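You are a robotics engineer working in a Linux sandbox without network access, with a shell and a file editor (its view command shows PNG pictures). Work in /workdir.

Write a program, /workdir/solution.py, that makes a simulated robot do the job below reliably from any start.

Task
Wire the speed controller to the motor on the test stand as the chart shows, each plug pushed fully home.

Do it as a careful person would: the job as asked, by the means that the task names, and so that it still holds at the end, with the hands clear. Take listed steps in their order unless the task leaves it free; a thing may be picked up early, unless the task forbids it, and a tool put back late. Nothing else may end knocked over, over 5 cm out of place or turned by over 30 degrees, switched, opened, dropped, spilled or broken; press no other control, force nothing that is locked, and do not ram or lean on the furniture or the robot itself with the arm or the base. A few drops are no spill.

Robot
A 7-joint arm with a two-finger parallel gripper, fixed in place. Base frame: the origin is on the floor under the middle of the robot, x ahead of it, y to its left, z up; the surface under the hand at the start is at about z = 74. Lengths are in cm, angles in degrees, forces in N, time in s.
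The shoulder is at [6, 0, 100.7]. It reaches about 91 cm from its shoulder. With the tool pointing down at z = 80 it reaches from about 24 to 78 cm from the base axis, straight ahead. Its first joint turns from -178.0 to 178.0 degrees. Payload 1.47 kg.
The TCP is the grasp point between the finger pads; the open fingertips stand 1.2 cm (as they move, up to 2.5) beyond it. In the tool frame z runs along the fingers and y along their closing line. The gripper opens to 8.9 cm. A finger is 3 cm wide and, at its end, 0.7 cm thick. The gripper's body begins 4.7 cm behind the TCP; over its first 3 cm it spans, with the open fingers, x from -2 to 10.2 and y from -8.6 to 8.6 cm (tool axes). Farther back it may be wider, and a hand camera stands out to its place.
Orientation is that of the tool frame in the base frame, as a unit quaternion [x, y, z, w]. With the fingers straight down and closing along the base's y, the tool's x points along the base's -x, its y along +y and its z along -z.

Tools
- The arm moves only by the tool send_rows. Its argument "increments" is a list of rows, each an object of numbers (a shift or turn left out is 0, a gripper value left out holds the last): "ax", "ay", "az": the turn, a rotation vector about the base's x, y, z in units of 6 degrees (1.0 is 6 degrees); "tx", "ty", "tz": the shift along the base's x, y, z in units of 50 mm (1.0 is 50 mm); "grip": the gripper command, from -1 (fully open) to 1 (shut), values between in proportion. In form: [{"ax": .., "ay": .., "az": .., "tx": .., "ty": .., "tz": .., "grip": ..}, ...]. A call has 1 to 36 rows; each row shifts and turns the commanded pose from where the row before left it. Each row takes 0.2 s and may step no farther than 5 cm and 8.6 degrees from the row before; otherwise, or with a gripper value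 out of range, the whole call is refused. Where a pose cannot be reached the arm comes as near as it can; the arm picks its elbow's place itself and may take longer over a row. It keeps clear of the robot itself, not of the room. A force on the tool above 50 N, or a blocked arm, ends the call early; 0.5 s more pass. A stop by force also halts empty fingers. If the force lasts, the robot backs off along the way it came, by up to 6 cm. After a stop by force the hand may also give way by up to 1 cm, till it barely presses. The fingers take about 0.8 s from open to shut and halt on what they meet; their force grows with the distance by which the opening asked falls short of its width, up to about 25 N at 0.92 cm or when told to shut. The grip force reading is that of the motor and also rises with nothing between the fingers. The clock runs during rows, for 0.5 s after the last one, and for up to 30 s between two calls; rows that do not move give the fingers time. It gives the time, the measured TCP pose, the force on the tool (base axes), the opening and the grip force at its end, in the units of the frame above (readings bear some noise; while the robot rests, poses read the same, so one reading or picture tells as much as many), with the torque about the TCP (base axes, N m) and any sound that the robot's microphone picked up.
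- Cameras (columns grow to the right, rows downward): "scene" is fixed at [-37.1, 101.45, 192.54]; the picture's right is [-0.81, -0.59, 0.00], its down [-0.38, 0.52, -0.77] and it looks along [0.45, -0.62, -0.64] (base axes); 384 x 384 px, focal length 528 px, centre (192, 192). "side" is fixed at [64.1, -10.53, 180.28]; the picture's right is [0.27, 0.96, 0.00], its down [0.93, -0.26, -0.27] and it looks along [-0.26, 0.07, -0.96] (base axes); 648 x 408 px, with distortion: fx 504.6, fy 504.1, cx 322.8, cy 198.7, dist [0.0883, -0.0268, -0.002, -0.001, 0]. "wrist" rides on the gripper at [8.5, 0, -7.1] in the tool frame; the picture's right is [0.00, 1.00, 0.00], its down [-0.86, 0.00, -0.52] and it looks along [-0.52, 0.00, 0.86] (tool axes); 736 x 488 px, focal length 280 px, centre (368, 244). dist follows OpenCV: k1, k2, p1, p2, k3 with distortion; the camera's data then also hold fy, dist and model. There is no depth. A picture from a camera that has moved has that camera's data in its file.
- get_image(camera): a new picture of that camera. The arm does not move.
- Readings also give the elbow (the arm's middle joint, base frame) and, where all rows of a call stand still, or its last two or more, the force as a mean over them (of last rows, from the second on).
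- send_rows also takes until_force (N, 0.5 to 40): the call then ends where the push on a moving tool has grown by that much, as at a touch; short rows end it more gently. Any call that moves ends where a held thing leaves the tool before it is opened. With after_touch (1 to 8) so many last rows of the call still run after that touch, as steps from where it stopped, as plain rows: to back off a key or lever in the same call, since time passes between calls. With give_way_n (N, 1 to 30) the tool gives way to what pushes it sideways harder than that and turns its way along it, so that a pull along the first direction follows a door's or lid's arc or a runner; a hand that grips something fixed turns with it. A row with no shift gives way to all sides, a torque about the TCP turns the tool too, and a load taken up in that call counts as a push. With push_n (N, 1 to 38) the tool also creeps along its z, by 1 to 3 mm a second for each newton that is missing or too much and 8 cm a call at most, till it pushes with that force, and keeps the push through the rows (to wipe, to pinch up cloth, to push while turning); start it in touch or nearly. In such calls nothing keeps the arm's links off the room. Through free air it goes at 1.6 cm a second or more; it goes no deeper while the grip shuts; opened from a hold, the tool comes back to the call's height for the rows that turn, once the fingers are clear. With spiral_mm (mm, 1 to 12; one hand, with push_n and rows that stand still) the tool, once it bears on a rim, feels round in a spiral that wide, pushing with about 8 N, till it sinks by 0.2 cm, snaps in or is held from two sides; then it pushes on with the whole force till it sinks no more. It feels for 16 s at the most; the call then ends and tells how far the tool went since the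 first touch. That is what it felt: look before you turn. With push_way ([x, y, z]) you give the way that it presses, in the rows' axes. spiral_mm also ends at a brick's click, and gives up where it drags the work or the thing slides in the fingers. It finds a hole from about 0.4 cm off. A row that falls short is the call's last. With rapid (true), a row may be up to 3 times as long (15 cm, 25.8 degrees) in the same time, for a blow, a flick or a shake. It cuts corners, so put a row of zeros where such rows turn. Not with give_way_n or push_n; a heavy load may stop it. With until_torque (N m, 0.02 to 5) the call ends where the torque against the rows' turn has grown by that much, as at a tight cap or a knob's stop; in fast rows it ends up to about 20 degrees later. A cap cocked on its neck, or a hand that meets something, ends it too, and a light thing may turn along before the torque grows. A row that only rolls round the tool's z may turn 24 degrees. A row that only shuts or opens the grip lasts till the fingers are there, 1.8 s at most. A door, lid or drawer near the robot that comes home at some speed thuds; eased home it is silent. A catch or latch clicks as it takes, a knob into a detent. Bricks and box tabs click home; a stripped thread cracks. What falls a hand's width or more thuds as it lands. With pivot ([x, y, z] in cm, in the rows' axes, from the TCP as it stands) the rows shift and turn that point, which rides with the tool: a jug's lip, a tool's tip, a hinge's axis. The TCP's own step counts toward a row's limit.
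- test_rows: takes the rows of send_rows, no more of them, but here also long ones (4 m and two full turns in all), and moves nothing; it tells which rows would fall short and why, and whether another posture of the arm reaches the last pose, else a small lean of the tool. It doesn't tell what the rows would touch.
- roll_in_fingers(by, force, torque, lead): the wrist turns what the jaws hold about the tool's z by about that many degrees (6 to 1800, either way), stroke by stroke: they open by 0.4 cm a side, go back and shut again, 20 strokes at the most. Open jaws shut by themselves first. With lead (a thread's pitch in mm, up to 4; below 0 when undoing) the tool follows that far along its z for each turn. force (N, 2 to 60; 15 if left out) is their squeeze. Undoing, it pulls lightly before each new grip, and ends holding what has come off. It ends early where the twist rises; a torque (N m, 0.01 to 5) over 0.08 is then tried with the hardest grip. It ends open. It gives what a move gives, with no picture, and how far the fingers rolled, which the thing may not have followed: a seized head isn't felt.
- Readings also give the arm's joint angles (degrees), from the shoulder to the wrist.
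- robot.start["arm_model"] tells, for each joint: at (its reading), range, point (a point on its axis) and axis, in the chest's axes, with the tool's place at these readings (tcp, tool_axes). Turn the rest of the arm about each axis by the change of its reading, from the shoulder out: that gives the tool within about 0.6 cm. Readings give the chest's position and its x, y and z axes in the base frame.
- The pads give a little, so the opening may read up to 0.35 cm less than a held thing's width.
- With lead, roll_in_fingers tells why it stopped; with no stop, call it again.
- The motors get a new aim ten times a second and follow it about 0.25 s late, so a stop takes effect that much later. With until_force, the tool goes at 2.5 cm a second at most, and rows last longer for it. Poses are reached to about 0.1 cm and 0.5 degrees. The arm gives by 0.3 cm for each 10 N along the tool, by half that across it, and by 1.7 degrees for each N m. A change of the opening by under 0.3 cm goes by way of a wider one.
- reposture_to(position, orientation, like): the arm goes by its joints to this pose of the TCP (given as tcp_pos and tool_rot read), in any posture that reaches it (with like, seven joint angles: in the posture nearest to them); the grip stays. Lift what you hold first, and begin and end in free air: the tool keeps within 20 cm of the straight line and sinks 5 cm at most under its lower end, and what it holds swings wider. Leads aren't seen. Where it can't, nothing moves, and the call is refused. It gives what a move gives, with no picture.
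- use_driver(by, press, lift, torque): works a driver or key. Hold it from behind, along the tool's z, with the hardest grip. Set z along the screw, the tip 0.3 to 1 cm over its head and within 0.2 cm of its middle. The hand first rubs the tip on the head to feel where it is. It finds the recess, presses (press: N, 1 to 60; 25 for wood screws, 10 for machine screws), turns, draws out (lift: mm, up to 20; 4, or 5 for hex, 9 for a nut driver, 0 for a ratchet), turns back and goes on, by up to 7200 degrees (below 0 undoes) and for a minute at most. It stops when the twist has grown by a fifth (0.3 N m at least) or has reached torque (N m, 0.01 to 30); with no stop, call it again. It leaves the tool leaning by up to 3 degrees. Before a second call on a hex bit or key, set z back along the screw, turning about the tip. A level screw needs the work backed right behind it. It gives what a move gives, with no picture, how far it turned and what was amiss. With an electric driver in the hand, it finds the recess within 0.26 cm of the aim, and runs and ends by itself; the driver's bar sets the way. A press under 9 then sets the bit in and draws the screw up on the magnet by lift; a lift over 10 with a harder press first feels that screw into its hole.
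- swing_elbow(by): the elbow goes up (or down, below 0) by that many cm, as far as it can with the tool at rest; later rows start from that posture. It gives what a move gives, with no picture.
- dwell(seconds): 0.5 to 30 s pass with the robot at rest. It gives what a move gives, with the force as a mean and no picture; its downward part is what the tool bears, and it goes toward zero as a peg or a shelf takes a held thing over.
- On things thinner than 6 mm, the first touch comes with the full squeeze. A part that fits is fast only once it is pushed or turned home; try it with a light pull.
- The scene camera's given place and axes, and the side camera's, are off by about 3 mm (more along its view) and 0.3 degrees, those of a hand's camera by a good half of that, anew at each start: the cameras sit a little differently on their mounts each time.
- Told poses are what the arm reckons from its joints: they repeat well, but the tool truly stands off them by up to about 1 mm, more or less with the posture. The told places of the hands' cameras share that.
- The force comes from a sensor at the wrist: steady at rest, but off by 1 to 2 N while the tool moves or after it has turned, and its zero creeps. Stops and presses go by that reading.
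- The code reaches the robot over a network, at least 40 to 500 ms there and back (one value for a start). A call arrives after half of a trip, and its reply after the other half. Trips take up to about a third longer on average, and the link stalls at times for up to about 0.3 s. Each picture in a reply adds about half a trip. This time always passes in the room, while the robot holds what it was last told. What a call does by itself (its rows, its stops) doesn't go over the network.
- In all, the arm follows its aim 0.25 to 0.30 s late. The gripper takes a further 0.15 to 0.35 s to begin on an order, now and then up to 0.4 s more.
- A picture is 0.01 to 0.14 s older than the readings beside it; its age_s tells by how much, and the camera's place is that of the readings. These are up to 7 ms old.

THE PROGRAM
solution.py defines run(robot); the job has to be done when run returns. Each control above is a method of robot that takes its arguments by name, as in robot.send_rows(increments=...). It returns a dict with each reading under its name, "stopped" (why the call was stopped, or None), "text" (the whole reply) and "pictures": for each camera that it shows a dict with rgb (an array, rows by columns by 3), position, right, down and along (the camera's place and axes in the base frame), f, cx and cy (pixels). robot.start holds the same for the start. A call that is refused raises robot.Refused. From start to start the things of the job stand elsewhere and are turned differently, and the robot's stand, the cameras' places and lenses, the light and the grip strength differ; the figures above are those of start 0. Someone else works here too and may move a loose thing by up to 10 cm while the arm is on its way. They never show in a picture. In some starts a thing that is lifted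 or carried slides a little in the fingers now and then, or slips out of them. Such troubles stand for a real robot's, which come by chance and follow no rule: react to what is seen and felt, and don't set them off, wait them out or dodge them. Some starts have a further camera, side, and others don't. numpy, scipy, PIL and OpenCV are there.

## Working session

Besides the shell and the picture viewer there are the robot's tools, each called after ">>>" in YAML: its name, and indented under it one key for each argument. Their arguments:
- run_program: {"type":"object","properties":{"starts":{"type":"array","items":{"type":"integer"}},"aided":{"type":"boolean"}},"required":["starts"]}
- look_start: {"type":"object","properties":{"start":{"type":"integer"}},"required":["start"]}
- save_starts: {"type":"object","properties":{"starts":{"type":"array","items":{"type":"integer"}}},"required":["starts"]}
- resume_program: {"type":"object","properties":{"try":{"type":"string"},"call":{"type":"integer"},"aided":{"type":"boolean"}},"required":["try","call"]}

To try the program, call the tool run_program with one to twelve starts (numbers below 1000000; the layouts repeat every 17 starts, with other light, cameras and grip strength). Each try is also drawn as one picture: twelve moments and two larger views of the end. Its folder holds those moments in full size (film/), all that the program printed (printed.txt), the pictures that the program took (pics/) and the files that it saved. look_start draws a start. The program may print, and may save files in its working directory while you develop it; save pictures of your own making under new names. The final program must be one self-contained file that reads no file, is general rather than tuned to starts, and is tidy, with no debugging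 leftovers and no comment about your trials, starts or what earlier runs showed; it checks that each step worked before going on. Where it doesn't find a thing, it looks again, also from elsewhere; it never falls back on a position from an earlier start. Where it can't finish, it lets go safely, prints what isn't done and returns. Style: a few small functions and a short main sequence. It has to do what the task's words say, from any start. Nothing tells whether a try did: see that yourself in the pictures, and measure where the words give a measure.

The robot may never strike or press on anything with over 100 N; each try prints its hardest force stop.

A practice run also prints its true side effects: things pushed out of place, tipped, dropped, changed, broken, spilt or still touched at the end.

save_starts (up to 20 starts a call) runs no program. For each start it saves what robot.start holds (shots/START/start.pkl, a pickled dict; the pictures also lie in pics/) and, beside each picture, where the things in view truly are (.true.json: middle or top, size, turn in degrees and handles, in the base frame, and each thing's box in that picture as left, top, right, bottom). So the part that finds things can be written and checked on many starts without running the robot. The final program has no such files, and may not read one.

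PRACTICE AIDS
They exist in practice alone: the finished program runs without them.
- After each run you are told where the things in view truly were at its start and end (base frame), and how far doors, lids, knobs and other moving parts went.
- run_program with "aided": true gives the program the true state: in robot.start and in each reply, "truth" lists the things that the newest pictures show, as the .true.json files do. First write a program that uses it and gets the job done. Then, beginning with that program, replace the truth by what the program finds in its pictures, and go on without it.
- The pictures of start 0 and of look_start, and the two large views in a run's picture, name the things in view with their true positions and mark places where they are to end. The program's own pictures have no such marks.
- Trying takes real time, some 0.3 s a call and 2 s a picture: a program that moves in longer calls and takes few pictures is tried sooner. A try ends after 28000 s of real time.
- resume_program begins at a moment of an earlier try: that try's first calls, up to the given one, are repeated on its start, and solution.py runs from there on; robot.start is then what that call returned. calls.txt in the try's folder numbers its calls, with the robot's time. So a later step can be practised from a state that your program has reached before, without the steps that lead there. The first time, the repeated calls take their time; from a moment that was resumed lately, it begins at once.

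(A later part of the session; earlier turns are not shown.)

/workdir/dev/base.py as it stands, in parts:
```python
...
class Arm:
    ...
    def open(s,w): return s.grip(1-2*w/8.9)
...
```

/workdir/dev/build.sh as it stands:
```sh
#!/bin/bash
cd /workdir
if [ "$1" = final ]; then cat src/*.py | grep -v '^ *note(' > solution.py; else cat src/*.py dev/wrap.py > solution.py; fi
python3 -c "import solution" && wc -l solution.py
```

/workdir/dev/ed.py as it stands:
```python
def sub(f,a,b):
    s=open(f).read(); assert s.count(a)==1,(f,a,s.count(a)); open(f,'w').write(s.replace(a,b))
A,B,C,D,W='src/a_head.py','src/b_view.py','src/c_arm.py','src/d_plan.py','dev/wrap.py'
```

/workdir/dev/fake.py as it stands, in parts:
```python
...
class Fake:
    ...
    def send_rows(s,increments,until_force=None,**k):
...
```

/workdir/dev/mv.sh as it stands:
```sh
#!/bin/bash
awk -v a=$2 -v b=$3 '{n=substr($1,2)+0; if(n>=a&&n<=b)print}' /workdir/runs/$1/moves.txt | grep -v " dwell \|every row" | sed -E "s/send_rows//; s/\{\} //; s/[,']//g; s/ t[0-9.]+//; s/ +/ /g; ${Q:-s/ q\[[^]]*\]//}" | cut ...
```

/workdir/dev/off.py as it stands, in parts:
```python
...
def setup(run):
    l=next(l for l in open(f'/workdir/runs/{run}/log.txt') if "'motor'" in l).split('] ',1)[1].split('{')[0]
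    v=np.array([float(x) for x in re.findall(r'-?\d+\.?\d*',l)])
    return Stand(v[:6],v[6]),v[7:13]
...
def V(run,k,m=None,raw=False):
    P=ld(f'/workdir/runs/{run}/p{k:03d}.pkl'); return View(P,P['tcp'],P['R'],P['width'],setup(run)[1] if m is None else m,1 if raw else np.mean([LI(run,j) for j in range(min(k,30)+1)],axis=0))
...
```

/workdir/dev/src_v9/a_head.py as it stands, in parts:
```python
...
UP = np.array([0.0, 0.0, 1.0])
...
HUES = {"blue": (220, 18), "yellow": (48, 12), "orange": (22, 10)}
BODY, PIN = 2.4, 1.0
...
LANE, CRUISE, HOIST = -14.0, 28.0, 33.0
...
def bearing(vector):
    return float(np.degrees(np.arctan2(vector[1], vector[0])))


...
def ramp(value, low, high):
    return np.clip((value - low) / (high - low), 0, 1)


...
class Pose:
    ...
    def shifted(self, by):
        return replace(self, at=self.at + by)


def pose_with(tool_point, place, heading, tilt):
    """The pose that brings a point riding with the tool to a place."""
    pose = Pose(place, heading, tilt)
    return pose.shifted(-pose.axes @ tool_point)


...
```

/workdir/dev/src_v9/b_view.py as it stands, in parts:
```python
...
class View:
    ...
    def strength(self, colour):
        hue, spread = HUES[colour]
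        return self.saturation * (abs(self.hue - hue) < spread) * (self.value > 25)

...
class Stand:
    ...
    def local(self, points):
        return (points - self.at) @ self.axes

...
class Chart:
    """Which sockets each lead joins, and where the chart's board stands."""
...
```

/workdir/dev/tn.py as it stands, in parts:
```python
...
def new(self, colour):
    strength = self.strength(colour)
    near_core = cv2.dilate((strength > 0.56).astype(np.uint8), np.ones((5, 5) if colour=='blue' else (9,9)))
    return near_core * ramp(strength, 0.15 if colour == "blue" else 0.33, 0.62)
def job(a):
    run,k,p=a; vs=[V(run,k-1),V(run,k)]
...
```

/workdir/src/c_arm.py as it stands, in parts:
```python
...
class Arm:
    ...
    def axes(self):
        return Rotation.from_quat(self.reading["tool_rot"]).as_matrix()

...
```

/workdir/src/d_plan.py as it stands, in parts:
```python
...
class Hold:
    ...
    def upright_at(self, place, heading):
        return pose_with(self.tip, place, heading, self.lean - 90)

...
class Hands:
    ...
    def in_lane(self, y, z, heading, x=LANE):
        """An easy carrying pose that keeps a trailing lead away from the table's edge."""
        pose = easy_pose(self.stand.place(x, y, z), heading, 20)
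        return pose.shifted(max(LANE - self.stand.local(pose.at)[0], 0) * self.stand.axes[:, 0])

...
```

```bash
cd /workdir && sed -n 1,400p src/d_plan.py
```

```text
# ---------------------------------------------------------------- grips

def hand_points(opening):
    """Points on the hand's outside, in tool axes; all but the fingers have some room to spare."""
    gap = opening / 2
    half = np.concatenate([
        lattice((-1.45, 0, 1.45), (gap, gap + 0.7), (2.4, 1, -1)),
        lattice((-0.85, 0.85), (gap + 1.3,), (1.8, 0.5, -1)),
        lattice((-1.9, 0, 1.9), (gap, gap + 2.4), (-2.5,)),
        lattice((-2.2, 0, 2.2), (0, 2, 4, gap + 4.8), (-4.7,)),
        lattice((-4.3, 0, 4.3), (0, 1.7, 3.4, 5, 6.8), (-6.7, -9, -11, -13, -16)),
        lattice((-6.3,), (0, 1, 2.1), (-7.4, -9, -11, -12.5)),
        lattice((7, 9, 10.4), (0, 1.5, 3), (-5.5, -7.5, -9.5)),
        lattice((-6, 0, 6), (0, 3, 6), (-20, -26, -32)),
    ])
    return np.r_[half, half * [1, -1, 1]]


def distance_to_box(points, box):
    low, high = np.transpose(box)
    return np.maximum(low - points, points - high).max(axis=1).min()


def grip_on(plug, heading, lean):
    """The grip with the hand leaning back over the lead and the fingertips level with the
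    plug's underside. At a plugging lean it leaves the body's front edge free."""
    along, _, up = turned(plug.yaw, plug.pitch).T
    corner = np.array([-np.sign(lean) * FINGER_HALF, 0, FINGER_END])
    behind = np.sign(lean) * np.interp(lean, PLUGGING_LEANS[::-1], (1.02, 0.87))
    return pose_with(corner, plug.at - behind * along - plug.height / 2 * up, heading, lean - plug.pitch)


def headings_along(plug, side=0):
    """Headings that about face along a plug, the easier ones first.
    With a side, only those to which the wrist winds that way, if it can."""
    facing = bearing(plug.at)
    swing = nearest_turn(plug.yaw - facing, 10 * side)
    swings = [swing - np.sign(swing) * less for less in (0, 8, -8, 360, 352)]
    return [facing + each for each in swings[:3 if (facing + swing) * side > 0 else 5] if abs(each) < 200]


@dataclass
class Hold:
    """Where a held plug's tip is in tool axes, and the tool's tilt that lays the plug level."""
    plug: Plug
    tip: np.ndarray
    lean: float

    @classmethod
    def of(cls, plug, pose):
        return cls(plug, (plug.tip - pose.at) @ pose.axes * [1, 0, 1], pose.tilt + plug.pitch)

    @property
    def free_length(self):
        """How far the tip stands out past the fingers."""
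        return (self.tip - [FINGER_HALF, 0, FINGER_END]) @ turned(0, -self.lean)[:, 0]

    @property
    def can_go_home(self):
        return self.lean > min(PLUGGING_LEANS) - 3 and PIN < self.free_length < PIN + 0.8

    def upright_at(self, place, heading):
        return pose_with(self.tip, place, heading, self.lean - 90)

    def carried(self, pose):
        plug = replace(self.plug, at=pose.at + pose.axes @ self.tip, yaw=pose.heading, pitch=self.lean - pose.tilt)
        return replace(plug, at=2 * plug.at - plug.tip)


@dataclass
class Seat:
    """The hold and the pose with which a plug went home, and the gap left under it."""
    hold: Hold
    home: Pose
    gap: float


# ---------------------------------------------------------------- getting to know the bench

def find_stand(arm):
    arm.grip(FULL_OPENING)
    heading = np.copysign(180, arm.pose.heading)
    for x, y in ((40, -4), (46, 10), (36, -22), (50, -10), (36, 22)):
        with suppress(Setback):
            arm.fly(easy_pose([x, y, TABLE + 34], heading))
            rough = spot_stand(arm.look(), TABLE)
            if rough:
                stand, arm.mount = calibrate(views_round(arm, rough), rough)
                return stand
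    raise Setback("the test stand was not found")


def views_round(arm, stand):
    side = np.copysign(1, stand.at[1])
    arm.fly(Pose(stand.place(-6, 0, 32), 0, 10))
    return arm.look_from(viewpoint(stand.place(0, y * side, BLOCK_HEIGHT), 25, stand.yaw + heading * side, tilt)
                         for y, heading, tilt in ((0, 0, 18), (8, 90, 0), (2, 155, 10), (6, 165, -20)))


def read_chart(arm, stand):
    side = np.copysign(1, stand.at[1])
    for x, ys in ((-2, (10, 0)), (0, (16, 6)), (-4, (2, -8)), (2, (4, 14))):
        poses = [Pose(stand.place(x, y * side, z), stand.yaw + 170 * side, -33) for y, z in zip(ys, (31, 40))]
        with suppress(Setback):
            arm.fly(over(poses[0], poses[0].at[2]))
            return Chart(arm.look_from(poses), stand)
    raise Setback("the chart could not be read")


class Bench:
    """What is known of the bench, and the ways to look for plugs on it.

    seated gives the Seat of each socket that has its plug, and tried lists the places
    where the plug now in work has been taken up or laid down.
    """

    def __init__(self, arm):
        self.arm = arm
        self.stand = find_stand(arm)
        self.chart = read_chart(arm, self.stand)
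        note(self.stand.blocks, self.stand.top, arm.mount, self.chart.wiring, self.chart.at, self.chart.axes[:, 0])
        self.seated, self.tried = {}, []
        self.overview = self.partner_side = None
        self.last_seen = self.locate_leads()
        note("leads", self.last_seen)

    def sockets_of(self, colour, seated):
        return [name for name in self.chart.wiring[colour].items() if (name in self.seated) == seated]

    def unfinished(self):
        """The sensor lead, which needs most room at the sockets, then each side's leads from the stand outward."""
        return sorted((colour for colour in self.chart.wiring if self.sockets_of(colour, seated=False)),
                      key=lambda colour: (colour != "black", self.last_seen[colour] > 0, abs(self.last_seen[colour])))

    def tries_near(self, place, radius):
        return sum(apart(place, tried) < radius for tried in self.tried)

    def clearance(self, pose, opening):
        """How far the hand keeps from the stand, the plugs in it and the chart."""
        points = pose.at + hand_points(opening) @ pose.axes.T
        local = self.stand.local(points)
        return min(distance_to_box(local, BLOCKS), distance_to_box(local, MACHINES), 26 - local[:, 0].max(),
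                   distance_to_box((points - self.chart.at) @ self.chart.axes, CHART_BOARD) - 3,
                   *(distance_to_box(points - self.stand.sockets[name], SEATED_PLUG) for name in self.seated))

    def survey(self, x, y):
        self.arm.fly(pose_with(CAMERA_AT, self.stand.place(x, y, 38), self.stand.yaw, 24))
        self.arm.grip(FULL_OPENING)
        self.overview = self.arm.look()
        return self.overview

    def locate_leads(self):
        """How far along the bench each lead lies."""
        overviews, places = [self.survey(-9, y) for y in (-20, 20)], {}
        for colour in self.chart.wiring:
            guesses = [guess for view in overviews for guess in spot_plugs(view, colour, self.stand)]
            best = max(guesses, key=lambda guess: guess.match, default=self.stand)
            places[colour] = self.stand.local(best.at)[1]
        return places

    def missing_plugs(self):
        """Of the sockets whose plugs went home, those seen empty and those whose plugs are not seen."""
        empty, unseen = set(), {name: seat.hold.plug.colour for name, seat in self.seated.items()}
        for x, y in ((-17, -8), (-17, 8), (-10, 22), (-10, -22)):
            view = self.survey(x, y) if unseen else None
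            for name, colour in list(unseen.items()):
                body = sheet(self.stand.sockets[name], turned(self.stand.yaw, -90), (0.2, 2.0), (-0.4, 0.4), 0.1)
                note("standing", name, view.sample(view.mask(colour), body).mean())
                if view.sample(view.mask(colour), body).mean() > 0.75:
                    del unseen[name]
                elif hole_middle(view, self.stand.sockets[name], self.stand.axes) is not None:
                    empty.add(name)
        note("missing", empty, list(unseen))
        return [name for name in unseen if name in empty], list(unseen)

    def examine(self, guess):
        """Look closely at a likely plug from two places."""
        arm, table = self.arm, self.stand.table
        facing = bearing(guess.at)
        swing = np.clip(nearest_turn(guess.yaw - facing), -140, 140)
        tilt = np.interp(np.hypot(*guess.at[:2]), (25, 35, 55, 75), (28, 12, 12, -15)) * -np.cos(np.radians(swing))
        middle = viewpoint(guess.at, 21, facing + swing, tilt)
        while middle.stretch < 24:
            middle = middle.shifted(turned(facing)[:, 0])
        poses = [middle.shifted(by * middle.axes[:, 1]) for by in (-5, 5)]
        while min(self.clearance(pose, FULL_OPENING) for pose in poses) < 3 and poses[0].at[2] < table + 22:
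            poses = [pose.shifted(UP) for pose in poses]
        if apart(arm.pose.at, guess.at) > 20 or abs(arm.pose.heading - middle.heading) > 90:
            arm.fly(over(middle, table + CRUISE))
        views = arm.look_from(poses)
        plug = fit_either_way(views, guess, (1, 1, 1, 20, 20, 30 * (guess.colour == "black")))
        resting = table + plug.height / 2 + BODY / 2 * abs(plug.axes[2, 0])
        if plug.at[2] < resting:
            plug = fit_plug(views, replace(plug, at=np.r_[plug.at[:2], resting]), (1, 1, 0, 20, 0, 0))
        note("examined", plug, self.stand.local(plug.at))
        return plug, views

    def has_room(self, plug, views):
        """Whether the table is bare where the fingers come down beside a plug."""
        foot, flank = np.r_[plug.at[:2], self.stand.table], plug.width / 2
        points = np.concatenate([sheet(foot, turned(plug.yaw), (-2, 1), ys, 0.25)
                                 for ys in ((flank + 0.5, flank + 1.5), (-flank - 1.5, -flank - 0.5))])
        room = np.max([view.sample(view.bare(self.stand), points) for view in views], axis=0).mean()
        note("room", room)
        return room > 0.95

    def likely_plugs(self, colour, x, y):
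        """What looks like a lead's loose plugs from one place. The plug that twists its lead less
        by going first leads: the inner one, or the outer one of the sensor plugs, which make a quarter turn."""
        guesses = [guess for guess in spot_plugs(self.survey(x, y), colour, self.stand) if guess.match > 0.45]
        note("guesses", [(self.stand.local(g.at)[:2], round(g.yaw), g.match) for g in guesses])
        return sorted(guesses[:3], key=lambda guess: (
            guess.match < guesses[0].match - 0.2, self.tries_near(guess.at, 1.5),
            abs(self.stand.local(guess.at)[1]) * (-1 if colour == "black" else 1)))

    def loose_plugs(self, colour):
        """Look for a lead's loose plugs; yields each with whether it has room round it."""
        side = np.copysign(1, self.last_seen[colour])
        for x, y in ((-9, np.clip(self.last_seen[colour], -22, 22)), (-2, 30 * side), (-14, 0), (-9, -22 * side)):
            guesses, found = self.likely_plugs(colour, x, y), False
            for guess in guesses:
                plug, views = self.examine(guess)
                if plug.match > 0.53:
                    found, self.last_seen[colour] = True, self.stand.local(plug.at)[1]
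                    partner = next((other for other in guesses if other is not guess and other.match > 0.7), None)
                    self.partner_side = partner and (partner, np.sign((plug.at - partner.at) @ partner.axes[:, 1]))
                    if self.tries_near(plug.at, 1) < 3:
                        yield plug, self.has_room(plug, views)
            if found:
                return

    def crosses_another(self, colour):
        """Whether a lead touches another loose one on the table."""
        view, points = self.overview, sheet(self.stand.at, self.stand.axes, (-22, 16), (-58, 58), 0.15)
        near = {each: ndimage.binary_dilation(view.sample(view.wire(each, self.stand), points) > 0.7, iterations=3)
                for each in self.unfinished()}
        return any((near[colour] & near[other]).sum() > 30 for other in near if other != colour)

    def crosses_stand(self, colour):
        """Whether a loose motor lead lies across a socket block."""
        stand, view = self.stand, self.overview
        strips = [sheet(stand.place(0, 0, BLOCK_HEIGHT), stand.axes, (-1.2, -0.9), ys, 0.1)
                  for ys in ((-17, -4.5), (4.5, 17))]
        return colour in HUES and view.sample(view.strength(colour) > 0.3, np.concatenate(strips)).sum() > 6

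    def free_stretch(self, colour):
        """A stretch of a lead near its plugs that can be gripped, and a pull away from them onto bare table."""
        def pull(wire):
            return wire.axes @ [np.copysign(3.5, (wire.at - ends) @ wire.axes[:, 0]), 4.5, 0]

        def merit(wire):
            def share(image, ys):
                return view.sample(image, sheet(wire.at, wire.axes, (-1.6, 1.6), ys, 0.2)).mean()

            goal = stand.local(wire.at + pull(wire))
            return (min(share(mask, (0, 0)), share(bare, (0.8, 1.6)), share(bare, (-1.6, -0.8)), 0.85)
                    - share(mask, (-0.6, 0.6)) / 4 - 2 * share(mask, (1, 5)) + share(bare, (2, 6)) / 5
                    - apart(wire.at, ends) / 80 - self.tries_near(wire.at, 3) / 20
                    - ramp(goal[0], LANE, -22) / 4 - ramp(distance_to_box(goal[None], PLATES), 4, 0) / 2)

        plugs = self.likely_plugs(colour, -9, np.clip(self.last_seen[colour], -22, 22))
        view, stand = self.overview, self.stand
        mask, bare = view.wire(colour, stand), view.bare(stand)
        table = sheet(stand.place(0, 0, 0.25), stand.axes, (-21.5, 13), (-58, 58), 0.2)
        shown = view.sample(mask, table)
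        thickest = table.reshape(-1, 3)[cv2.blur(shown, (9, 9)).argmax()]
        ends = plugs[0].at if plugs and plugs[0].match > 0.6 else thickest
        wires = [Plug(colour, place, yaw) for place in table[shown > 0.6][::2] for yaw in range(0, 360, 15)
                 if 3 < apart(place, ends) < 20]
        wire = max(wires, key=merit, default=None)
        if wire is None or merit(wire) < 0.3:
            raise Setback(f"the {colour} lead was not found lying where it can be taken")
        return wire.flat_on(stand.table), pull(wire)

    def free_spots(self, plug):
        """Places to lay a plug for a plugging grip, those that are bare and disturb its lead least first."""
        def suits(spot):
            grip = grip_on(spot, spot.yaw, PLUGGING_LEANS[0])
            slack = all(SLACK_SPAN[0] < np.hypot(*way[:2]) < SLACK_SPAN[1]
                        and abs(nearest_turn(spot.yaw - bearing(way))) < 35
                        for way in (spot.at - stand.sockets[name] for name in anchors))
            return (slack and abs(spot.yaw - bearing(spot.at)) < 160 and np.hypot(*spot.at[:2]) > 29
                    and 22 < grip.stretch < 62 and self.clearance(grip, 3) > 0.4)

        def crowding(spot):
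            partner, side = self.partner_side
            return ramp(side * (spot.at - partner.at) @ partner.axes[:, 1], 4, 1)

        def cost(spot):
            foot, axes = spot.at - spot.height / 2 * UP, spot.axes
            return (apart(spot.ahead(-12), plug.ahead(-12)) + 0.6 * apart(spot.at, plug.at)
                    + np.interp(abs(spot.yaw - plug.yaw), (0, 100, 360), (0, 10, 110)) + 20 * self.tries_near(spot.at, 4)
                    + (20 * crowding(spot) if self.partner_side else 0)
                    + 8 * ramp(self.clearance(grip_on(spot, spot.yaw, PLUGGING_LEANS[0]), 3), 1.4, 0.4)
                    - 40 * view.sample(bare, sheet(foot, axes, (-3, 3), (-3, 3), 0.25)).mean()
                    + 200 * view.sample(others, sheet(foot, axes, (-8, 4), (-5, 5), 0.25)).mean()
                    + 20 * view.sample(waiting, np.linspace(spot.at, plug.at, 120)[None]).max())

        view, stand, anchors = self.overview, self.stand, self.sockets_of(plug.colour, seated=True)
        bare, others = view.bare(stand), sum(view.mask(other) for other in self.chart.wiring if other != plug.colour)
        waiting = sum(view.mask(other) * (other != plug.colour and other in self.unfinished()) for other in HUES)
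        spots = [replace(plug, at=stand.place(x, y), yaw=stand.yaw + yaw * side).flat_on(stand.table)
                 for x, y, yaw, side in product(range(-16, -3), range(-44, 45, 2), range(90, 211, 15), (-1, 1))]
        return sorted(filter(suits, spots), key=cost)


# ---------------------------------------------------------------- handling plugs

class Hands:
    """Takes plugs up, carries them and pushes them home."""

    def __init__(self, bench):
        self.bench, self.arm, self.stand = bench, bench.arm, bench.stand
        self.hold, self.pulled_out, self.gaps_seen = None, Counter(), Counter()

    def can_follow(self, poses, opening, spare_turn=5):
        last = poses[-1]
        beyond = replace(last, heading=last.heading + np.copysign(spare_turn, last.heading))
        return (self.bench.clearance(last, opening) > 0 and 13.6 < last.stretch < 64
                and self.arm.can_reach(*poses, beyond))

    def in_lane(self, y, z, heading, x=LANE):
        """An easy carrying pose that keeps a trailing lead away from the table's edge."""
        pose = easy_pose(self.stand.place(x, y, z), heading, 20)
        return pose.shifted(max(LANE - self.stand.local(pose.at)[0], 0) * self.stand.axes[:, 0])

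    def carry(self, *poses):
        self.arm.move(*poses, until_force=8)

    def gripped(self, plug):
        """The plug, lying flat or on edge as the opening of the shut fingers tells."""
        if not min(plug.section) - 0.25 < self.arm.opening < np.hypot(*plug.section) + 0.1:
            raise Setback(f"the {plug.colour} plug is not in the fingers")
        return replace(plug, roll=90 * (self.arm.opening < plug.section[0] - 0.3))

    def measured(self):
        """The hold, by how far the plug is seen to stand out of the fingers."""
        plug = self.gripped(self.hold.carried(self.arm.pose))
        slide = slide_of(plug, self.arm.look())
        note("in hand", self.hold.free_length, slide, self.arm.opening)
        return Hold.of(replace(plug, at=plug.ahead(slide or 0)), self.arm.pose)

    def reach_for(self, plug, headings, lean, opening, hover):
        """Bring the open fingers down astride a plug; False if the hand has no room or reach for that."""
        arm, off = self.arm, turned(plug.yaw, plug.pitch / 2)[:, 2]
        for heading in headings:
            grip = grip_on(plug, heading, lean)
            above = replace(grip, tilt=min(grip.tilt, 35)).shifted(4.5 * off + 3.5 * UP)
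            if self.bench.clearance(grip, opening) < 0.1 or grip.stretch > 64 or not -43 < grip.tilt < 60:
                continue
            if abs(heading - arm.pose.heading) > 120 or apart(arm.pose.at[:2], grip.at[:2]) > 20:
                arm.fly(over(grip, self.stand.table + CRUISE))
            if self.can_follow([above, grip.shifted(4.5 * off), grip], opening):
                note("reach", heading, lean)
                self.bench.tried.append(plug.at)
                arm.move(above)
                arm.grip(opening)
                arm.settle(grip.shifted(4.5 * off), grip.shifted(2 * off), pace=1, until_force=15)
                if arm.feel((hover - 2) * off, 3) and (arm.pose.at - grip.at) @ off > HOVER + 0.25:
                    raise Setback("the fingers came down on something")
                return True
        return False

    def shut_on(self, plug):
        """Shut the fingers on a plug, sliding them down a level one so that it comes to lie flat on the table."""
        arm = self.arm
        arm.grip(0)
        plug = self.gripped(plug).resting_on(self.stand.table)
        height = arm.pose.at[2] - grip_on(plug, plug.yaw, arm.pose.tilt).at[2]
        note("shut", arm.opening, height)
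        if height > 2 * SKIM and not plug.pitch:
            arm.grip(plug.width - 0.2)
            arm.feel(-(height + 0.05) * UP, 10, 0.07)
            arm.grip(0)
        self.hold = Hold.of(plug, arm.pose)
        self.hold = self.measured()

    def follow(self, plug, lean, spare, hover=SKIM):
        """Shift the loosened fingers to where a plug between them is seen to lie."""
        grips = (grip_on(plug, plug.yaw, each).shifted(hover * UP) for each in (lean, min(PLUGGING_LEANS)))
        grip = next((grip for grip in grips if self.bench.clearance(grip, plug.width + 1) > 0), None)
        if grip is None:
            raise Setback(f"the {plug.colour} plug has moved to where the hand has no room")
        self.arm.loosen(spare)
        self.arm.edge(grip)

    def seize(self, plug):
        """From astride a plug, grip it squarely and just behind its front edge.
        One that its lead keeps rolled onto a corner is tipped on over by shutting the fingers at a slant."""
        arm, tip_over = self.arm, np.copysign(18, -np.sin(np.radians(2 * plug.roll)))
        self.shut_on(plug)
        for spare, slant in ((0.4, 0), (1.2, tip_over), (1.2, -tip_over)):
            plug = self.hold.carried(arm.pose).resting_on(self.stand.table)
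            if arm.opening > plug.width + 0.11:
                self.follow(plug, self.hold.lean, 0.4, SKIM if plug.pitch else plug.height - 0.5)
                note("bank", slant)
                if slant and plug.colour == "black":
                    arm.shut_turned(slant * plug.axes[:, 0], plug.at + 0.35 * UP)
            elif PIN + 0.18 < self.hold.free_length < PIN + 0.58:
                break
```

```bash
cd /workdir && sed -n 400,750p src/d_plan.py
```

```text
                break
            else:
                self.follow(plug, self.hold.lean, spare)
            self.shut_on(plug)

    def pick_up(self, colour):
        """Take a loose plug of a lead, with a plugging grip if there is room; False if none can be taken."""
        for plug, has_room in self.bench.loose_plugs(colour):
            plug = plug.resting_on(self.stand.table) if has_room else plug
            headings = headings_along(plug, np.sign(self.stand.local(plug.at)[1]) * (colour == "black"))
            leans = PLUGGING_LEANS if has_room and self.bench.tries_near(plug.at, 2.5) < 2 else ()
            if any(self.reach_for(plug, headings, lean, plug.width + 1.5, SKIM if plug.pitch else HOVER)
                   for lean in leans):
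                self.seize(plug)
                return True
            spares, hover = ((1.5, 0.7), SKIM) if has_room else ((0.9, 0.6), HOVER)
            if any(self.reach_for(replace(plug, at=plug.ahead(by)), headings, lean, plug.width + spare, hover)
                   for by, spare, lean in product((0, 1.2, -1.2, 1.9, -1.9), spares, MOVING_LEANS)):
                self.arm.grip(0)
                self.hold = Hold.of(self.gripped(plug), self.arm.pose)
                return True
        return False

    def tease(self, colour):
        """Pull a stretch of a lead aside, to part plugs that lie too close to be told apart or gripped."""
        arm, (wire, pull) = self.arm, self.bench.free_stretch(colour)
        note("tease", self.stand.local(wire.at), wire.yaw, pull)
        heading = nearest_turn(2 * wire.yaw, 2 * bearing(wire.at)) / 2
        if any(self.reach_for(replace(wire, yaw=heading), [heading], lean, 1.4, hover=0) for lean in MOVING_LEANS):
            arm.grip(0)
            self.carry(*(arm.pose.shifted(way) for way in (2 * UP, pull + 2 * UP, pull + 0.7 * UP)))
            self.let_go()

    def lay_down(self):
        """Set the held plug down on a free spot, with the fingers staying so close round it that its lead
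        cannot swing it. A touch that comes early counts as the table once a second spot gives the same.
        Gives the spot and the poses that lean the hand back to a plugging grip."""
        arm, hold = self.arm, self.hold
        plug = self.gripped(hold.carried(arm.pose)).flat_on(self.stand.table)
        x, y, _ = self.stand.local(plug.ahead(-14))
        lift, touches = 15 if x > -3 and abs(y) < 19 else 7, []
        for spot in self.bench.free_spots(plug)[:60]:
            down = pose_with(hold.tip, spot.tip, spot.yaw, hold.lean)
            way = [arm.pose.shifted(max(down.at[2] + lift - arm.pose.at[2], 0) * UP),
                   replace(down, tilt=min(down.tilt, 35)).shifted(lift * UP), down.shifted(4 * UP),
                   down.shifted(1.6 * UP)]
            leaning = [grip_on(spot, spot.yaw, lean).shifted(SKIM * UP)
                       for lean in np.linspace(hold.lean, PLUGGING_LEANS[0], 9)[1:]]
            if all(apart(down.at, touch) > 3 for touch in touches) and self.can_follow(way + leaning, plug.width + 1):
                note("regrip", self.stand.local(spot.at), spot.yaw, lift)
                self.carry(*way)
                arm.feel(-2.4 * UP, 3)
                if arm.pose.at[2] < down.at[2] + 0.4 or any(abs(arm.pose.at[2] - z) < 0.15 for _, _, z in touches):
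                    self.hold = None
                    self.bench.tried.append(spot.at)
                    arm.loosen()
                    return spot, [arm.pose.shifted(SKIM * UP), *leaning]
                touches.append(arm.pose.at)
        raise Setback(f"there is no place to lay the {plug.colour} plug down")

    def regrip(self):
        """Lay the held plug down and take it anew with a plugging grip, following it if its lead shifts it."""
        arm, plug = self.arm, self.hold.plug
        spot, leaning = self.lay_down()
        if plug.pitch > 14:
            raise Setback(f"the {plug.colour} lead may tip its plug up again")
        arm.edge(*leaning)
        slide = slide_of(spot, arm.look())
        note("caged", slide)
        if slide is None:
            raise Setback(f"the {spot.colour} plug did not stay where it was laid")
        spot = replace(spot, at=spot.ahead(slide))
        if abs(slide) > 0.2:
            self.follow(spot, arm.pose.tilt, 0.85 if slide < -1.5 else 0.35)
        self.seize(spot)

    def ferry(self, name, height):
        """Lift the held plug, take it along the lane toward a socket, and see how it sits in the fingers.
        Of two looks the shorter plug counts, since its partner may show just behind it in one."""
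        arm, y_to = self.arm, self.stand.local(self.stand.sockets[name])[1]
        heading = self.stand.yaw + np.copysign(100 if "sensor" in name else 165, arm.pose.heading)
        x, y, _ = self.stand.local(arm.pose.at)
        lifted = self.in_lane(y, height, heading, x)
        ys = np.linspace(self.stand.local(lifted.at)[1], y_to, 5)[1:-1]
        self.carry(arm.pose.shifted(3 * UP), lifted,
                   *(self.in_lane(y, z, heading) for y, z in zip(ys, np.linspace(height, 12, 3))))
        first_look = self.measured()
        if first_look.free_length > self.hold.free_length + 0.2:
            self.carry(arm.pose.shifted(3 * self.stand.axes[:, 1] * np.sign(y_to - ys[0])))
            first_look = min(first_look, self.measured(), key=lambda hold: hold.free_length)
        self.hold = first_look

    def way_to(self, name):
        """The poses that stand the held plug over a socket. A folded arm with its wrist wound up cannot push,
        so the hand then turns the other way round, if that does not twist the lead or a push has failed twice."""
        hold, here, socket = self.hold, self.arm.pose, self.stand.sockets[name]
        turns = (180, 165, 150, 195, 135, 120, 105)
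        if hold.plug.colour == "black":
            turns = (180, 175) if hold.plug.on_edge else (90,)
        may_twist = not self.bench.sockets_of(hold.plug.colour, seated=True) or self.pulled_out[name] % 3 == 2
        for unwind, must_be_easy in ((1, may_twist), (-1, False), (1, False)):
            headings = [self.stand.yaw + np.copysign(turn, unwind * here.heading) for turn in turns]
            for heading in sorted(headings, key=lambda heading: max(abs(heading - bearing(socket)), 176)):
                above, home = (hold.upright_at(socket + z * UP, heading) for z in (1.2, -PIN))
                way = [self.in_lane(self.stand.local(here.at)[1], 13, heading),
                       replace(above, tilt=-20).shifted(3 * UP - 3 * self.stand.axes[:, 0]), above]
                if unwind < 0:
                    way[:1] = [over(pose, self.stand.table + 22) for pose in (here, way[1])]
                is_easy = abs(heading - bearing(socket)) < 176 or home.stretch > 20
                if (is_easy or not must_be_easy) and self.can_follow(way + [home], hold.plug.width + 0.5, spare_turn=2):
                    note("heading", heading, home.stretch, "UNWIND" * (unwind < 0))
                    return way
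        raise Setback(f"the arm has no way to {' '.join(name)}")

    def push_home(self, name):
        """From over a socket, push the plug in till it snaps; if it stands on the rim, feel for the hole first."""
        arm = self.arm
        arm.heard("snap")
        arm.feel(-2.4 * UP, 3, 0.1)
        touch = arm.pose.at[2]
        note("rim", arm.place_of(self.hold.tip) - self.stand.sockets[name])
        self.gripped(self.hold.plug)
        arm.feel(-1.5 * UP, 9, 0.1)
        sunk = touch - arm.pose.at[2]
        note("sank", sunk)
        if sunk < 0.1 and not arm.is_folded:
            arm.call("send_rows", increments=[{}] * 10, push_n=9, spiral_mm=5, push_way=[0, 0, -1])
            arm.feel(0.15 * UP, 10)
        arm.feel(-2.4 * UP, SEATING_FORCE, 0.1)
        note("pushed", name, arm.place_of(self.hold.tip) - self.stand.sockets[name], "snap" in arm.sounds)
        seat = Seat(self.hold, arm.pose, self.felt_gap())
        if "snap" not in arm.sounds and sunk > 0.15 and seat.gap < PIN / 2:
            arm.loosen()
            self.push_higher()
        if not arm.heard("snap"):
            self.pull_out(name)
            raise Setback(f"the {self.hold.plug.colour} plug did not snap in")
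        self.see_home(name, seat)

    def push_higher(self):
        """Push a plug that stands between the loosened fingers with a grip that clears any lead lying on the block."""
        arm, tip = self.arm, self.arm.place_of(self.hold.tip)
        arm.feel(-0.9 * arm.axes[:, 0], 10)
        arm.grip(0)
        self.hold = Hold(self.gripped(self.hold.plug), (tip - arm.pose.at) @ arm.axes, self.hold.lean)
        arm.feel(-2 * UP, SEATING_FORCE, 0.1)
        note("higher", arm.opening, "snap" in arm.sounds)

    def felt_gap(self):
        return self.arm.place_of(self.hold.tip)[2] + PIN - self.stand.top

    def gap_under(self, name):
        """How far the plug between the fingers stands off its block, by eye as far as it shows, and by feel."""
        flush = replace(self.hold.plug, at=self.stand.sockets[name] + BODY / 2 * UP, yaw=self.arm.pose.heading, pitch=90)
        view, felt = self.arm.look(), self.felt_gap()
        slide = slide_of(flush, view)
        note("gap", name, -(slide or 0), felt, hidden_share(replace(flush, at=flush.ahead(slide or 0)), view))
        if slide is None or slide > FLUSH:
            return felt
        if hidden_share(replace(flush, at=flush.ahead(slide)), view) > 0.5:
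            return min(-slide, felt)
        return max(-slide, felt - FLUSH)

    def see_home(self, name, seat):
        """Leave a plug once it sits flush, in doubt after a push with a higher grip; else pull it out."""
        self.arm.loosen()
        gap = self.gap_under(name)
        if gap > FLUSH:
            self.push_higher()
            gap = self.gap_under(name)
        if gap > np.interp(self.gaps_seen[name], (0, 2), (1.5 * FLUSH, 2 * FLUSH)) and self.gaps_seen[name] < 4:
            self.gaps_seen[name] += 1
            self.pull_out(name)
            raise Setback(f"something keeps the {self.hold.plug.colour} plug from going home")
        self.leave(name, replace(seat, gap=gap))

    def ways_off(self, home):
        """Ways up from a seated plug that draw the fingers out lengthwise from among the leads."""
        drawn, raised = replace(home, tilt=home.tilt + 10).shifted(-4 * home.axes[:, 2]), home.shifted(4 * UP)
        for free, (back, tilt) in product((drawn, raised), ((2, -10), (3, -22), (0, 0), (0, -35))):
            clear = replace(free, tilt=tilt).shifted(8 * UP + back * turned(home.heading)[:, 0])
            yield [free, clear, clear.shifted((self.stand.table + CRUISE - clear.at[2]) * UP)]

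    def leave(self, name, seat):
        """Take the loosened fingers away from a plug that is home."""
        arm = self.arm
        self.bench.seated[name], self.bench.tried, self.hold = seat, [], None
        arm.loosen()
        arm.feel(0.6 * UP, 10)
        free, *rest = arm.first_way(self.ways_off(arm.pose))
        arm.move(free, pace=0.5)
        arm.move(*rest, pace=1.5)

    def pull_out(self, name):
        """Draw the held plug out of a socket and back over the lane."""
        arm = self.arm
        self.pulled_out[name] += 1
        arm.move(arm.pose.shifted(2.3 * UP), pace=0.2)
        arm.heard("pop")
        self.carry(*arm.first_way(self.ways_off(arm.pose))[:2])

    def grip_seated(self, name):
        """Grip a seated plug as it was held when it went home; it counts as seated no more."""
        arm, hold, home = self.arm, self.bench.seated[name].hold, self.bench.seated[name].home
        ways = [way[::-1] + [home.shifted(0.1 * UP)] for way in self.ways_off(home)]
        arm.fly(over(ways[0][0], self.stand.table + CRUISE))
        arm.grip(hold.plug.width + 1.2)
        arm.settle(*arm.first_way(ways), pace=1)
        arm.grip(0)
        del self.bench.seated[name]
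        self.hold = replace(hold, plug=self.gripped(hold.plug))

    def press_again(self, name):
        """Make sure by touch that a plug is still there, and push it home once more."""
        seat = self.bench.seated[name]
        self.grip_seated(name)
        self.arm.feel(-2 * UP, SEATING_FORCE, 0.1)
        self.arm.loosen()
        self.leave(name, seat)

    def hoist(self, y_from, x_to, y_to):
        """Lift the held plug till its whole lead hangs free over the stand, and take it aside."""
        top = Pose(self.stand.place(2, y_from, HOIST + 9), self.arm.pose.heading, 0)
        aside = self.in_lane(y_to, HOIST, top.heading, x_to)
        self.carry(*self.arm.first_way([replace(top, tilt=tilt).shifted(-less * UP), aside]
                                       for less, tilt in product((0, 4, 8, 12), (0, -25))))

    def replug(self, name):
        """Pull out a lead's only seated plug, let the whole lead hang free, trail it
        back from beside the stand so that its other plug comes to lie anew, and plug it in again."""
        side = np.copysign(1, self.bench.last_seen[self.bench.seated[name].hold.plug.colour])
        side *= -1 if self.pulled_out[name] % 3 == 2 else 1
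        self.grip_seated(name)
        self.pull_out(name)
        self.hoist(self.stand.local(self.stand.sockets[name])[1], LANE if "sensor" in name else -8,
                   side * min(22 + 4 * self.pulled_out[name], 38))
        self.plug_in(name, lift=17)

    def plug_in(self, name, lift):
        for _ in range(2):
            if not self.hold.can_go_home:
                self.regrip()
            self.ferry(name, lift)
            if self.hold.can_go_home:
                self.arm.settle(*self.way_to(name), pace=1.5)
                return self.push_home(name)
        raise Setback(f"the {self.hold.plug.colour} plug keeps shifting in the fingers")

    def lift_off_stand(self):
        """Take a loose lead back over the motor or controller and off to the side, so that it cannot hook behind them."""
        (x, y, z), heading = self.stand.local(self.arm.pose.at), self.arm.pose.heading
        side = np.copysign(1, y)
        note("lift off stand")
        ways = ([Pose(self.stand.place(*place), heading, 0)
                 for place in ((x + 3, y, max(z, 12)), (back, 15 * side, 17), (back, 24 * side, 21),
                               (back - 3, 27 * side, HOIST))] + [self.in_lane(27 * side, HOIST, heading, -6)]
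                for back in (9, 6, 3))
        self.carry(*self.arm.first_way(way for way in ways if min(self.bench.clearance(pose, 2) for pose in way) > 0))

    def unhook(self):
        """Free a loose lead if it has stopped the hand."""
        if self.arm.reading["stopped"] and not self.bench.sockets_of(self.hold.plug.colour, seated=True):
            self.lift_off_stand()

    def lower(self):
        """Bring the hand down close to the table, just in front of the stand."""
        x, y, z = self.stand.local(self.arm.pose.at)
        self.carry(*(self.in_lane(y, height, self.arm.pose.heading, min(x, -11)) for height in (max(z, 10), 6)))
        self.arm.feel(-3.5 * UP, 2)

    def let_go(self):
        """Lay what the fingers hold on the table, and lift the hand."""
        arm = self.arm
        for step in (self.unhook, self.lay_down, self.lower):
            if self.hold and arm.opening > 0.2 and self.stand.local(arm.pose.at)[2] > 4:
                with suppress(Setback):
                    step()
        self.hold = None
        with suppress(Setback):
            arm.loosen(1)
            arm.move(arm.pose.shifted(6 * UP), pace=2)

    def connect(self, colour):
        """Plug in one more end of a lead, or else make its plugs easier to take.

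        A motor lead starts at the near unit, which leaves its other plug lying free beside the
        stand. The sensor lead starts at the far one, as the hand leans over the near one's socket.
        """
        empty, taken = (self.bench.sockets_of(colour, seated) for seated in (False, True))
        note("=====", colour, len(empty))
        if self.pick_up(colour):
            empty.sort(key=lambda name: apart(self.stand.sockets[name], self.arm.pose.at), reverse=colour == "black")
            if not taken and self.bench.crosses_stand(colour):
                self.lift_off_stand()
            note("crosses", not taken and self.bench.crosses_another(colour))
            self.plug_in(empty[0], lift=12 if taken else HOIST if self.bench.crosses_another(colour) else 17)
        elif taken:
            self.replug(taken[0])
        else:
            self.tease(colour)


# ---------------------------------------------------------------- the job

def attempt(hands, step, *subject):
    try:
        step(*subject)
    except Setback as setback:
        note("SETBACK", setback)
        hands.let_go()


def check_plugs(bench, hands):
    """Feel for each plug whose socket looks empty or, if one was heard to come out, that may be the one."""
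    popped = bench.arm.heard("pop")
    empty, unseen = bench.missing_plugs()
    for name in (unseen or list(bench.seated)) if popped else empty:
        attempt(hands, hands.press_again, name)


def wire_up(bench, hands):
    for colour, _ in product(bench.unfinished(), range(TRIES_PER_LEAD)):
        if colour in bench.unfinished():
            attempt(hands, hands.connect, colour)
        if "pop" in bench.arm.sounds:
            attempt(hands, check_plugs, bench, hands)


def report(bench):
    for colour, wiring in bench.chart.wiring.items():
        for unit, label in wiring.items():
            if (unit, label) not in bench.seated or bench.seated[unit, label].gap > 2 * FLUSH:
                print(f"Not done: the {colour} lead is not fully home in the {unit}'s socket {label}.")


def run(robot):
    try:
        bench = Bench(Arm(robot))
    except Setback as setback:
        print(f"Not done: no lead is plugged in, because {setback}.")
        return
    hands = Hands(bench)
    for _ in range(ROUNDS):
        wire_up(bench, hands)
        attempt(hands, check_plugs, bench, hands)
        if not bench.unfinished() and "pop" not in bench.arm.sounds:
            break
    attempt(hands, bench.survey, -4, 0)
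    report(bench)
```

```bash
cd /workdir && cat dev/off.py && cat dev/smoke.py | head -60 && ls dev && ls runs 2>/dev/null | tail -5; ls
```

```text
import sys,time,pickle,glob,re; sys.path.insert(0,'/workdir/dev')
from mont import mont,ld
exec(''.join(open(f).read() for f in sorted(glob.glob('/workdir/src/*.py'))))
np.set_printoptions(precision=2,suppress=True,linewidth=200,legacy='1.25')
def note(*a): pass
def setup(run):
    l=next(l for l in open(f'/workdir/runs/{run}/log.txt') if "'motor'" in l).split('] ',1)[1].split('{')[0]
    v=np.array([float(x) for x in re.findall(r'-?\d+\.?\d*',l)])
    return Stand(v[:6],v[6]),v[7:13]
import functools
@functools.cache
def LI(run,k): return light_in(ld(f'/workdir/runs/{run}/p{k:03d}.pkl')['rgb'])
def V(run,k,m=None,raw=False):
    P=ld(f'/workdir/runs/{run}/p{k:03d}.pkl'); return View(P,P['tcp'],P['R'],P['width'],setup(run)[1] if m is None else m,1 if raw else np.mean([LI(run,j) for j in range(min(k,30)+1)],axis=0))
def entries(run,key):
    for l in open(f'/workdir/runs/{run}/log.txt'):
        m=re.match(r"\[c(\d+) p(\d+) t\d+\] "+key+r" Plug\(colour='(\w+)'(.*)",l)
        if m:
            v=[float(x) for x in re.findall(r'-?\d+\.?\d*(?:e-?\d+)?',m[4])]
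            yield int(m[2]),Plug(m[3],np.array(v[:3]),*v[3:7])
def truth_near(v,at):
    T=[x for x in v.picture['truth'] if 'plug' in x['name']]
    return min(T,key=lambda x:apart(x['centre'],at)) if T else None
def crop(v,p,r=3.2,S=180,mask=False):
    c=v.pixels(p.at); R=r*v.picture['f']/((p.at-v.at)@v.axes[:,2]); k=S/2/R
    M=np.array([[k,0,S/2-k*c[0]],[0,k,S/2-k*c[1]]])
    src=np.dstack([v.mask(p.colour)*200]*3).astype('u1') if mask else (255*(v.picture['rgb']/255)**.6).astype('u1')
    im=cv2.warpAffine(src,M,(S,S),flags=cv2.INTER_CUBIC)
    y,z=np.array(p.section)/2
    for C in (lattice((-BODY/2,BODY/2),(-y,y),(-z,z)),lattice((BODY/2,BODY/2+PIN),(.3-y,y-.3),(0,0))):
        q=(v.pixels(p.at+C@p.axes.T)-c)*k+S/2
        for i in range(8):
            for b in (1,2,4):
                if not i&b: cv2.line(im,tuple((q[i]*8).astype(int)),tuple((q[i|b]*8).astype(int)),(0,255,0),1,cv2.LINE_AA,3)
    return im
exec(open('dev/fake.py').read().split("if __name__")[0])
for run,k,n,c,h in (('020_start32',0,('motor','C'),'orange',-180),('021_start32',1,('controller','C'),'orange',-180),('014_start25',2,('motor','B'),'yellow',165)):
    st,m=setup('013'+run[3:]); print(slide_of(Plug(c,st.sockets[n]+1.2*UP,h,90),V(run,k,m)))
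slide_of=lambda p,v:-0.11
Bench.examine=lambda s,g:(replace(g,match=.9),[s.overview])
for c in ('blue','black'):
    b,h=make('008_start4',7 if c=='blue' else 8); LOG.clear()
    for _ in range(2): attempt(h,h.connect,c)
    FLUSH=.1
    check_plugs(b,h); attempt(h,h.replug,list(b.seated)[0]); h.let_go(); print(b.seated.keys(),[l[:50] for l in LOG if 'SETB' in l])
base.py
blk.py
blk2.py
build.sh
cr.py
drift.py
e1.py
e2.py
e3.py
ed.py
fake.py
g2.py
geo.py
gp.py
hq.py
inhand.py
kin.py
land.py
lg.sh
mont.py
ms.py
mv.sh
nb.py
off.py
pf.py
pitch.py
pk.py
pq.py
push.py
pv.sh
rg.py
rise.py
sb.sh
smoke.py
src_v1
src_v2
src_v3
src_v4
src_v5
src_v6
src_v7
src_v7b
src_v8
src_v9
st.py
tn.py
wb.py
wrap.py
x.sh
xpush.txt
zs.py
036_start295
036_start297
036_start307
036_start308
036_start324
dev
pics
runs
shots
solution.py
src
start0
v
```

```bash
cd /workdir && python3 - <<'E'
exec(open('dev/ed.py').read())
sub(B,'''        strength = self.strength(colour)
        near_core = cv2.dilate((strength > 0.56).astype(np.uint8), np.ones((5, 5)))
        return near_core * (ramp(strength, 0.15, 0.68) if colour == "blue" else ramp(strength, 0.4, 0.78))
''','''        """Coloured plastic is strong in its hue or, where it shines, close to a part that is."""
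        strength, (reach, palest) = self.strength(colour), (5, 0.15) if colour == "blue" else (9, 0.33)
        return cv2.dilate((strength > 0.56).astype(np.uint8), np.ones((reach, reach))) * ramp(strength, palest, 0.62)
''')
sub(D,'''                               (back - 3, 27 * side, HOIST))] + [self.in_lane(27 * side, HOIST, heading, -6)]
                for back in (9, 6, 3))''','''                               (back - 3, 27 * side, HOIST))[:count]] + [self.in_lane(27 * side, HOIST, heading, -6)]
                for count, back in product((4, 3, 1), (9, 6, 3)))''')
sub(D,'''        for unwind, must_be_easy in ((1, may_twist), (-1, False), (1, False)):
            headings = [self.stand.yaw + np.copysign(turn, unwind * here.heading) for turn in turns]
            for heading in sorted(headings, key=lambda heading: max(abs(heading - bearing(socket)), 176)):
                above, home = (hold.upright_at(socket + z * UP, heading) for z in (1.2, -PIN))
                way = [self.in_lane(self.stand.local(here.at)[1], 13, heading),
                       replace(above, tilt=-20).shifted(3 * UP - 3 * self.stand.axes[:, 0]), above]
''','''        for unwind, must_be_easy in ((1, may_twist), (-1, False), (1, False)):
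            headings = sorted((self.stand.yaw + np.copysign(turn, unwind * here.heading) for turn in turns),
                              key=lambda heading: max(abs(heading - bearing(socket)), 176))
            for heading, approach in product(headings, ([0.3, 0, 6.5], [-3.5, 0, 4.5])):
                above, home = (hold.upright_at(socket + z * UP, heading) for z in (1.2, -PIN))
                way = [self.in_lane(self.stand.local(here.at)[1], 13, heading),
                       pose_with(hold.tip, socket + self.stand.axes @ approach, heading, -22), above]
''')
E
dev/build.sh && python3 dev/smoke.py && cat > /tmp/ch.py <<'E'
exec(open('/workdir/dev/off.py').read())
import os
bad=0;n=0
for run in sorted(os.listdir('runs')):
    if run[:3] not in ('034','035','036','030') or '_start' not in run: continue
    try: st,m=setup(run)
    except Exception as e: print(run,'nosetup'); continue
    l=next(l for l in open(f'/workdir/runs/{run}/log.txt') if "'motor'" in l)
    k=int(re.match(r"\[c\d+ p(\d+)",l)[1])
    try:
        c=Chart([V(run,k-1,m),V(run,k,m)],st); ok=all(c.wiring[a]=={'motor':b,'controller':b} for a,b in zip(HUES,'ABC'))
    except Setback as e: ok=e
    n+=1
    if ok is not True or k!=6: print(run,k,ok)
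print(n)
E
time python3 /tmp/ch.py
```

```text
1535 solution.py
-0.44999999999999973
-0.22499999999999964
-0.09999999999999964
dict_keys([('controller', 'A'), ('motor', 'A')]) []
dict_keys([('controller', 'sensor'), ('motor', 'sensor')]) []
030_start80 nosetup
47
real	0m10.027s
user	0m8.618s
sys	0m0.308s
```

```bash
cd /workdir && python3 - <<'E'
exec(open('dev/ed.py').read())
sub(D,'[-3.5, 0, 4.5]','[-4, 0, 4.3]')
E
dev/build.sh; Q='s/x/x/' dev/mv.sh 036_start297 106 120; grep -h "spiral" runs/03[0456]_start*/moves.txt | grep -i -c "force\|blocked"; grep -h "spiral" runs/03[0456]_start*/moves.txt | wc -l
```

```text
1535 solution.py
c107 20 [44.06 6.98 82.75] F[-0.3 2.3 -2.0] w0.99 q[64 -12 -63 155 -116 11 -68] 
c109 1 [43.87 7.02 82.74] F[-0.3 2.5 -1.9] w0.99 q[64 -13 -63 156 -118 11 -67] 
c110 24 {until_force: 3} [43.95 6.9 81.35] F[0.3 -0.2 0.5] w0.99 q[75 -8 -73 153 -128 10 -54] stopped in row 17: the force on the tool changed by as m
c111 16 {until_force: 9} [43.99 6.93 81.34] F[-0.2 -0.5 2.1] w0.99 q[76 -8 -73 153 -128 10 -53] stopped in row 4: the force on the tool changed by as 
c112 10 {push_n: 9 spiral_mm: 5 push_way: [0 0 -1]} [44.3 7.01 79.89] F[-13.4 -2.0 20.6] w0.99 q[86 3 -76 151 -160 11 -9] [heard: snap] stopped in row
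c113 2 {until_force: 10} [44.3 7.01 79.91] F[-0.8 -0.7 -2.9] w0.99 q[87 2 -77 151 -159 11 -11] 
c114 24 {until_force: 21} [44.31 7.01 79.91] F[-3.3 -1.1 2.0] w0.99 q[83 2 -73 151 -159 12 -12] stopped in row 4: the force on the tool changed by as 
c115 2 [44.31 7.02 79.91] F[0.1 -0.1 0.1] w1.29 q[83 1 -73 151 -158 12 -12] 
c117 pic 20 [([46.1 7.0 77.8] 0.0 1)]
c118 2 [44.32 7.02 79.92] F[0.0 0.5 0.4] w1.61 q[83 1 -73 151 -158 12 -12] 
c119 6 {until_force: 10} [44.39 7.07 80.48] F[0.0 0.3 -0.1] w1.61 q[84 -5 -78 153 -148 14 -29] 
2
55
```

```bash
cd /workdir && cat dev/x.sh; dev/x.sh <<'E'
def run(robot):
    try:
        r = robot.send_rows(increments=[{}] * 10, push_n=9, spiral_mm=5, push_way=[0, 0, -1], until_force=25)
        print(r["text"][:700])
    except robot.Refused as e:
        print("refused", e)
E
```

```text
#!/bin/bash
# experiment: library + stdin as run()
cd /workdir; cat src/*.py - dev/wrap.py > solution.py; python3 -c "import solution"
```

>>> resume_program:
  try: "036_start297"
  call: 111

```text
start 297: the program ran to its end; ended at 220 s after 1 calls; force stops 0; side effects: rig black lead motor is still touched; picture: runs/037_start297/film.png
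truly, at the start (base frame, cm): motor lead middle [54.1, -30.3, 74.3]; bullet plug middle [42.5, -27.2, 74.5], turned -95.0 degrees; bullet plug middle [42.2, -31.4, 74.5], turned -95.0 degrees; motor lead middle [54.0, 37.6, 74.3]; bullet plug middle [44.7, 45.1, 74.5], turned -119.0 degrees; bullet plug middle [42.7, 41.4, 74.5], turned -119.0 degrees; motor lead middle [43.3, -37.7, 74.3]; bullet plug middle [32.5, -32.7, 74.5], turned -105.0 degrees; bullet plug middle [31.4, -36.7, 74.5], turned -105.0 degrees; sensor lead middle [41.3, 30.5, 74.3]; sensor plug middle [29.3, 30.3, 74.5], turned -79.0 degrees; sensor plug middle [30.2, 26.2, 74.5], turned -79.0 degrees
truly, at the end (base frame, cm): motor lead middle [54.1, -30.3, 74.3]; bullet plug middle [42.5, -27.2, 74.5], turned -95.0 degrees; bullet plug middle [42.2, -31.4, 74.5], turned -95.0 degrees; motor lead middle [54.0, 37.6, 74.3]; bullet plug middle [44.7, 45.1, 74.5], turned -119.0 degrees; bullet plug middle [42.7, 41.4, 74.5], turned -119.0 degrees; motor lead middle [43.3, -37.7, 74.3]; bullet plug middle [32.5, -32.7, 74.5], turned -105.0 degrees; bullet plug middle [31.4, -36.7, 74.5], turned -105.0 degrees; sensor lead middle [41.9, -1.3, 80.7]; sensor plug middle [46.1, -4.1, 77.8], turned 180.0 degrees; sensor plug middle [46.2, 7.0, 77.9], turned -1.0 degrees; wiring chart middle [73.8, -8.6, 87.3], turned -89.0 degrees
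time: 220.2
tcp_pos: [44.52, 7.0, 80.38]
tool_rot: [0.0, 0.95, 0.007, 0.312]
ft_force: [1.4, 0.4, -2.2]
mean force: [-1.91, -0.41, 7.63]
wrist_torque: [0.0, -0.1, -0.01]
width: 0.99
gripper_force: 27.7
joint angles: [75.9, 3.0, -67.4, 147.7, -155.9, 5.2, -15.2]
elbow: [11.61, 2.3, 129.9]
joints allow a turn about the tool's z of: [190.0, -180.0]
the tool went since the first touch: [0.51, 0.05, -0.9]
chest position: [0.0, 0.02, 100.71]
chest axes: [[1.0, 0.0, -0.0001], [0.0, 1.0, 0.0], [0.0001, 0.0, 1.0]]
heard: snap
stopped in row 10: the force on the tool changed by as much as was asked; the commanded pose now lies on the row's line, as far along as the tool got
pics 0 setbacks 0
```

```bash
cd /workdir && python3 - <<'E'
exec(open('dev/ed.py').read())
sub(D,'push_way=[0, 0, -1])','push_way=[0, 0, -1], until_force=25)')
E
awk 'length>122{print FILENAME": "FNR": "length}' src/*.py; dev/build.sh; rm -rf dev/src_v10; cp -r src dev/src_v10; python3 -c "print([(s,s%17) for s in (341,342,348,358,359,365,343,346,350,352,354,356)])"
```

```text
1535 solution.py
[(341, 1), (342, 2), (348, 8), (358, 1), (359, 2), (365, 8), (343, 3), (346, 6), (350, 10), (352, 12), (354, 14), (356, 16)]
```

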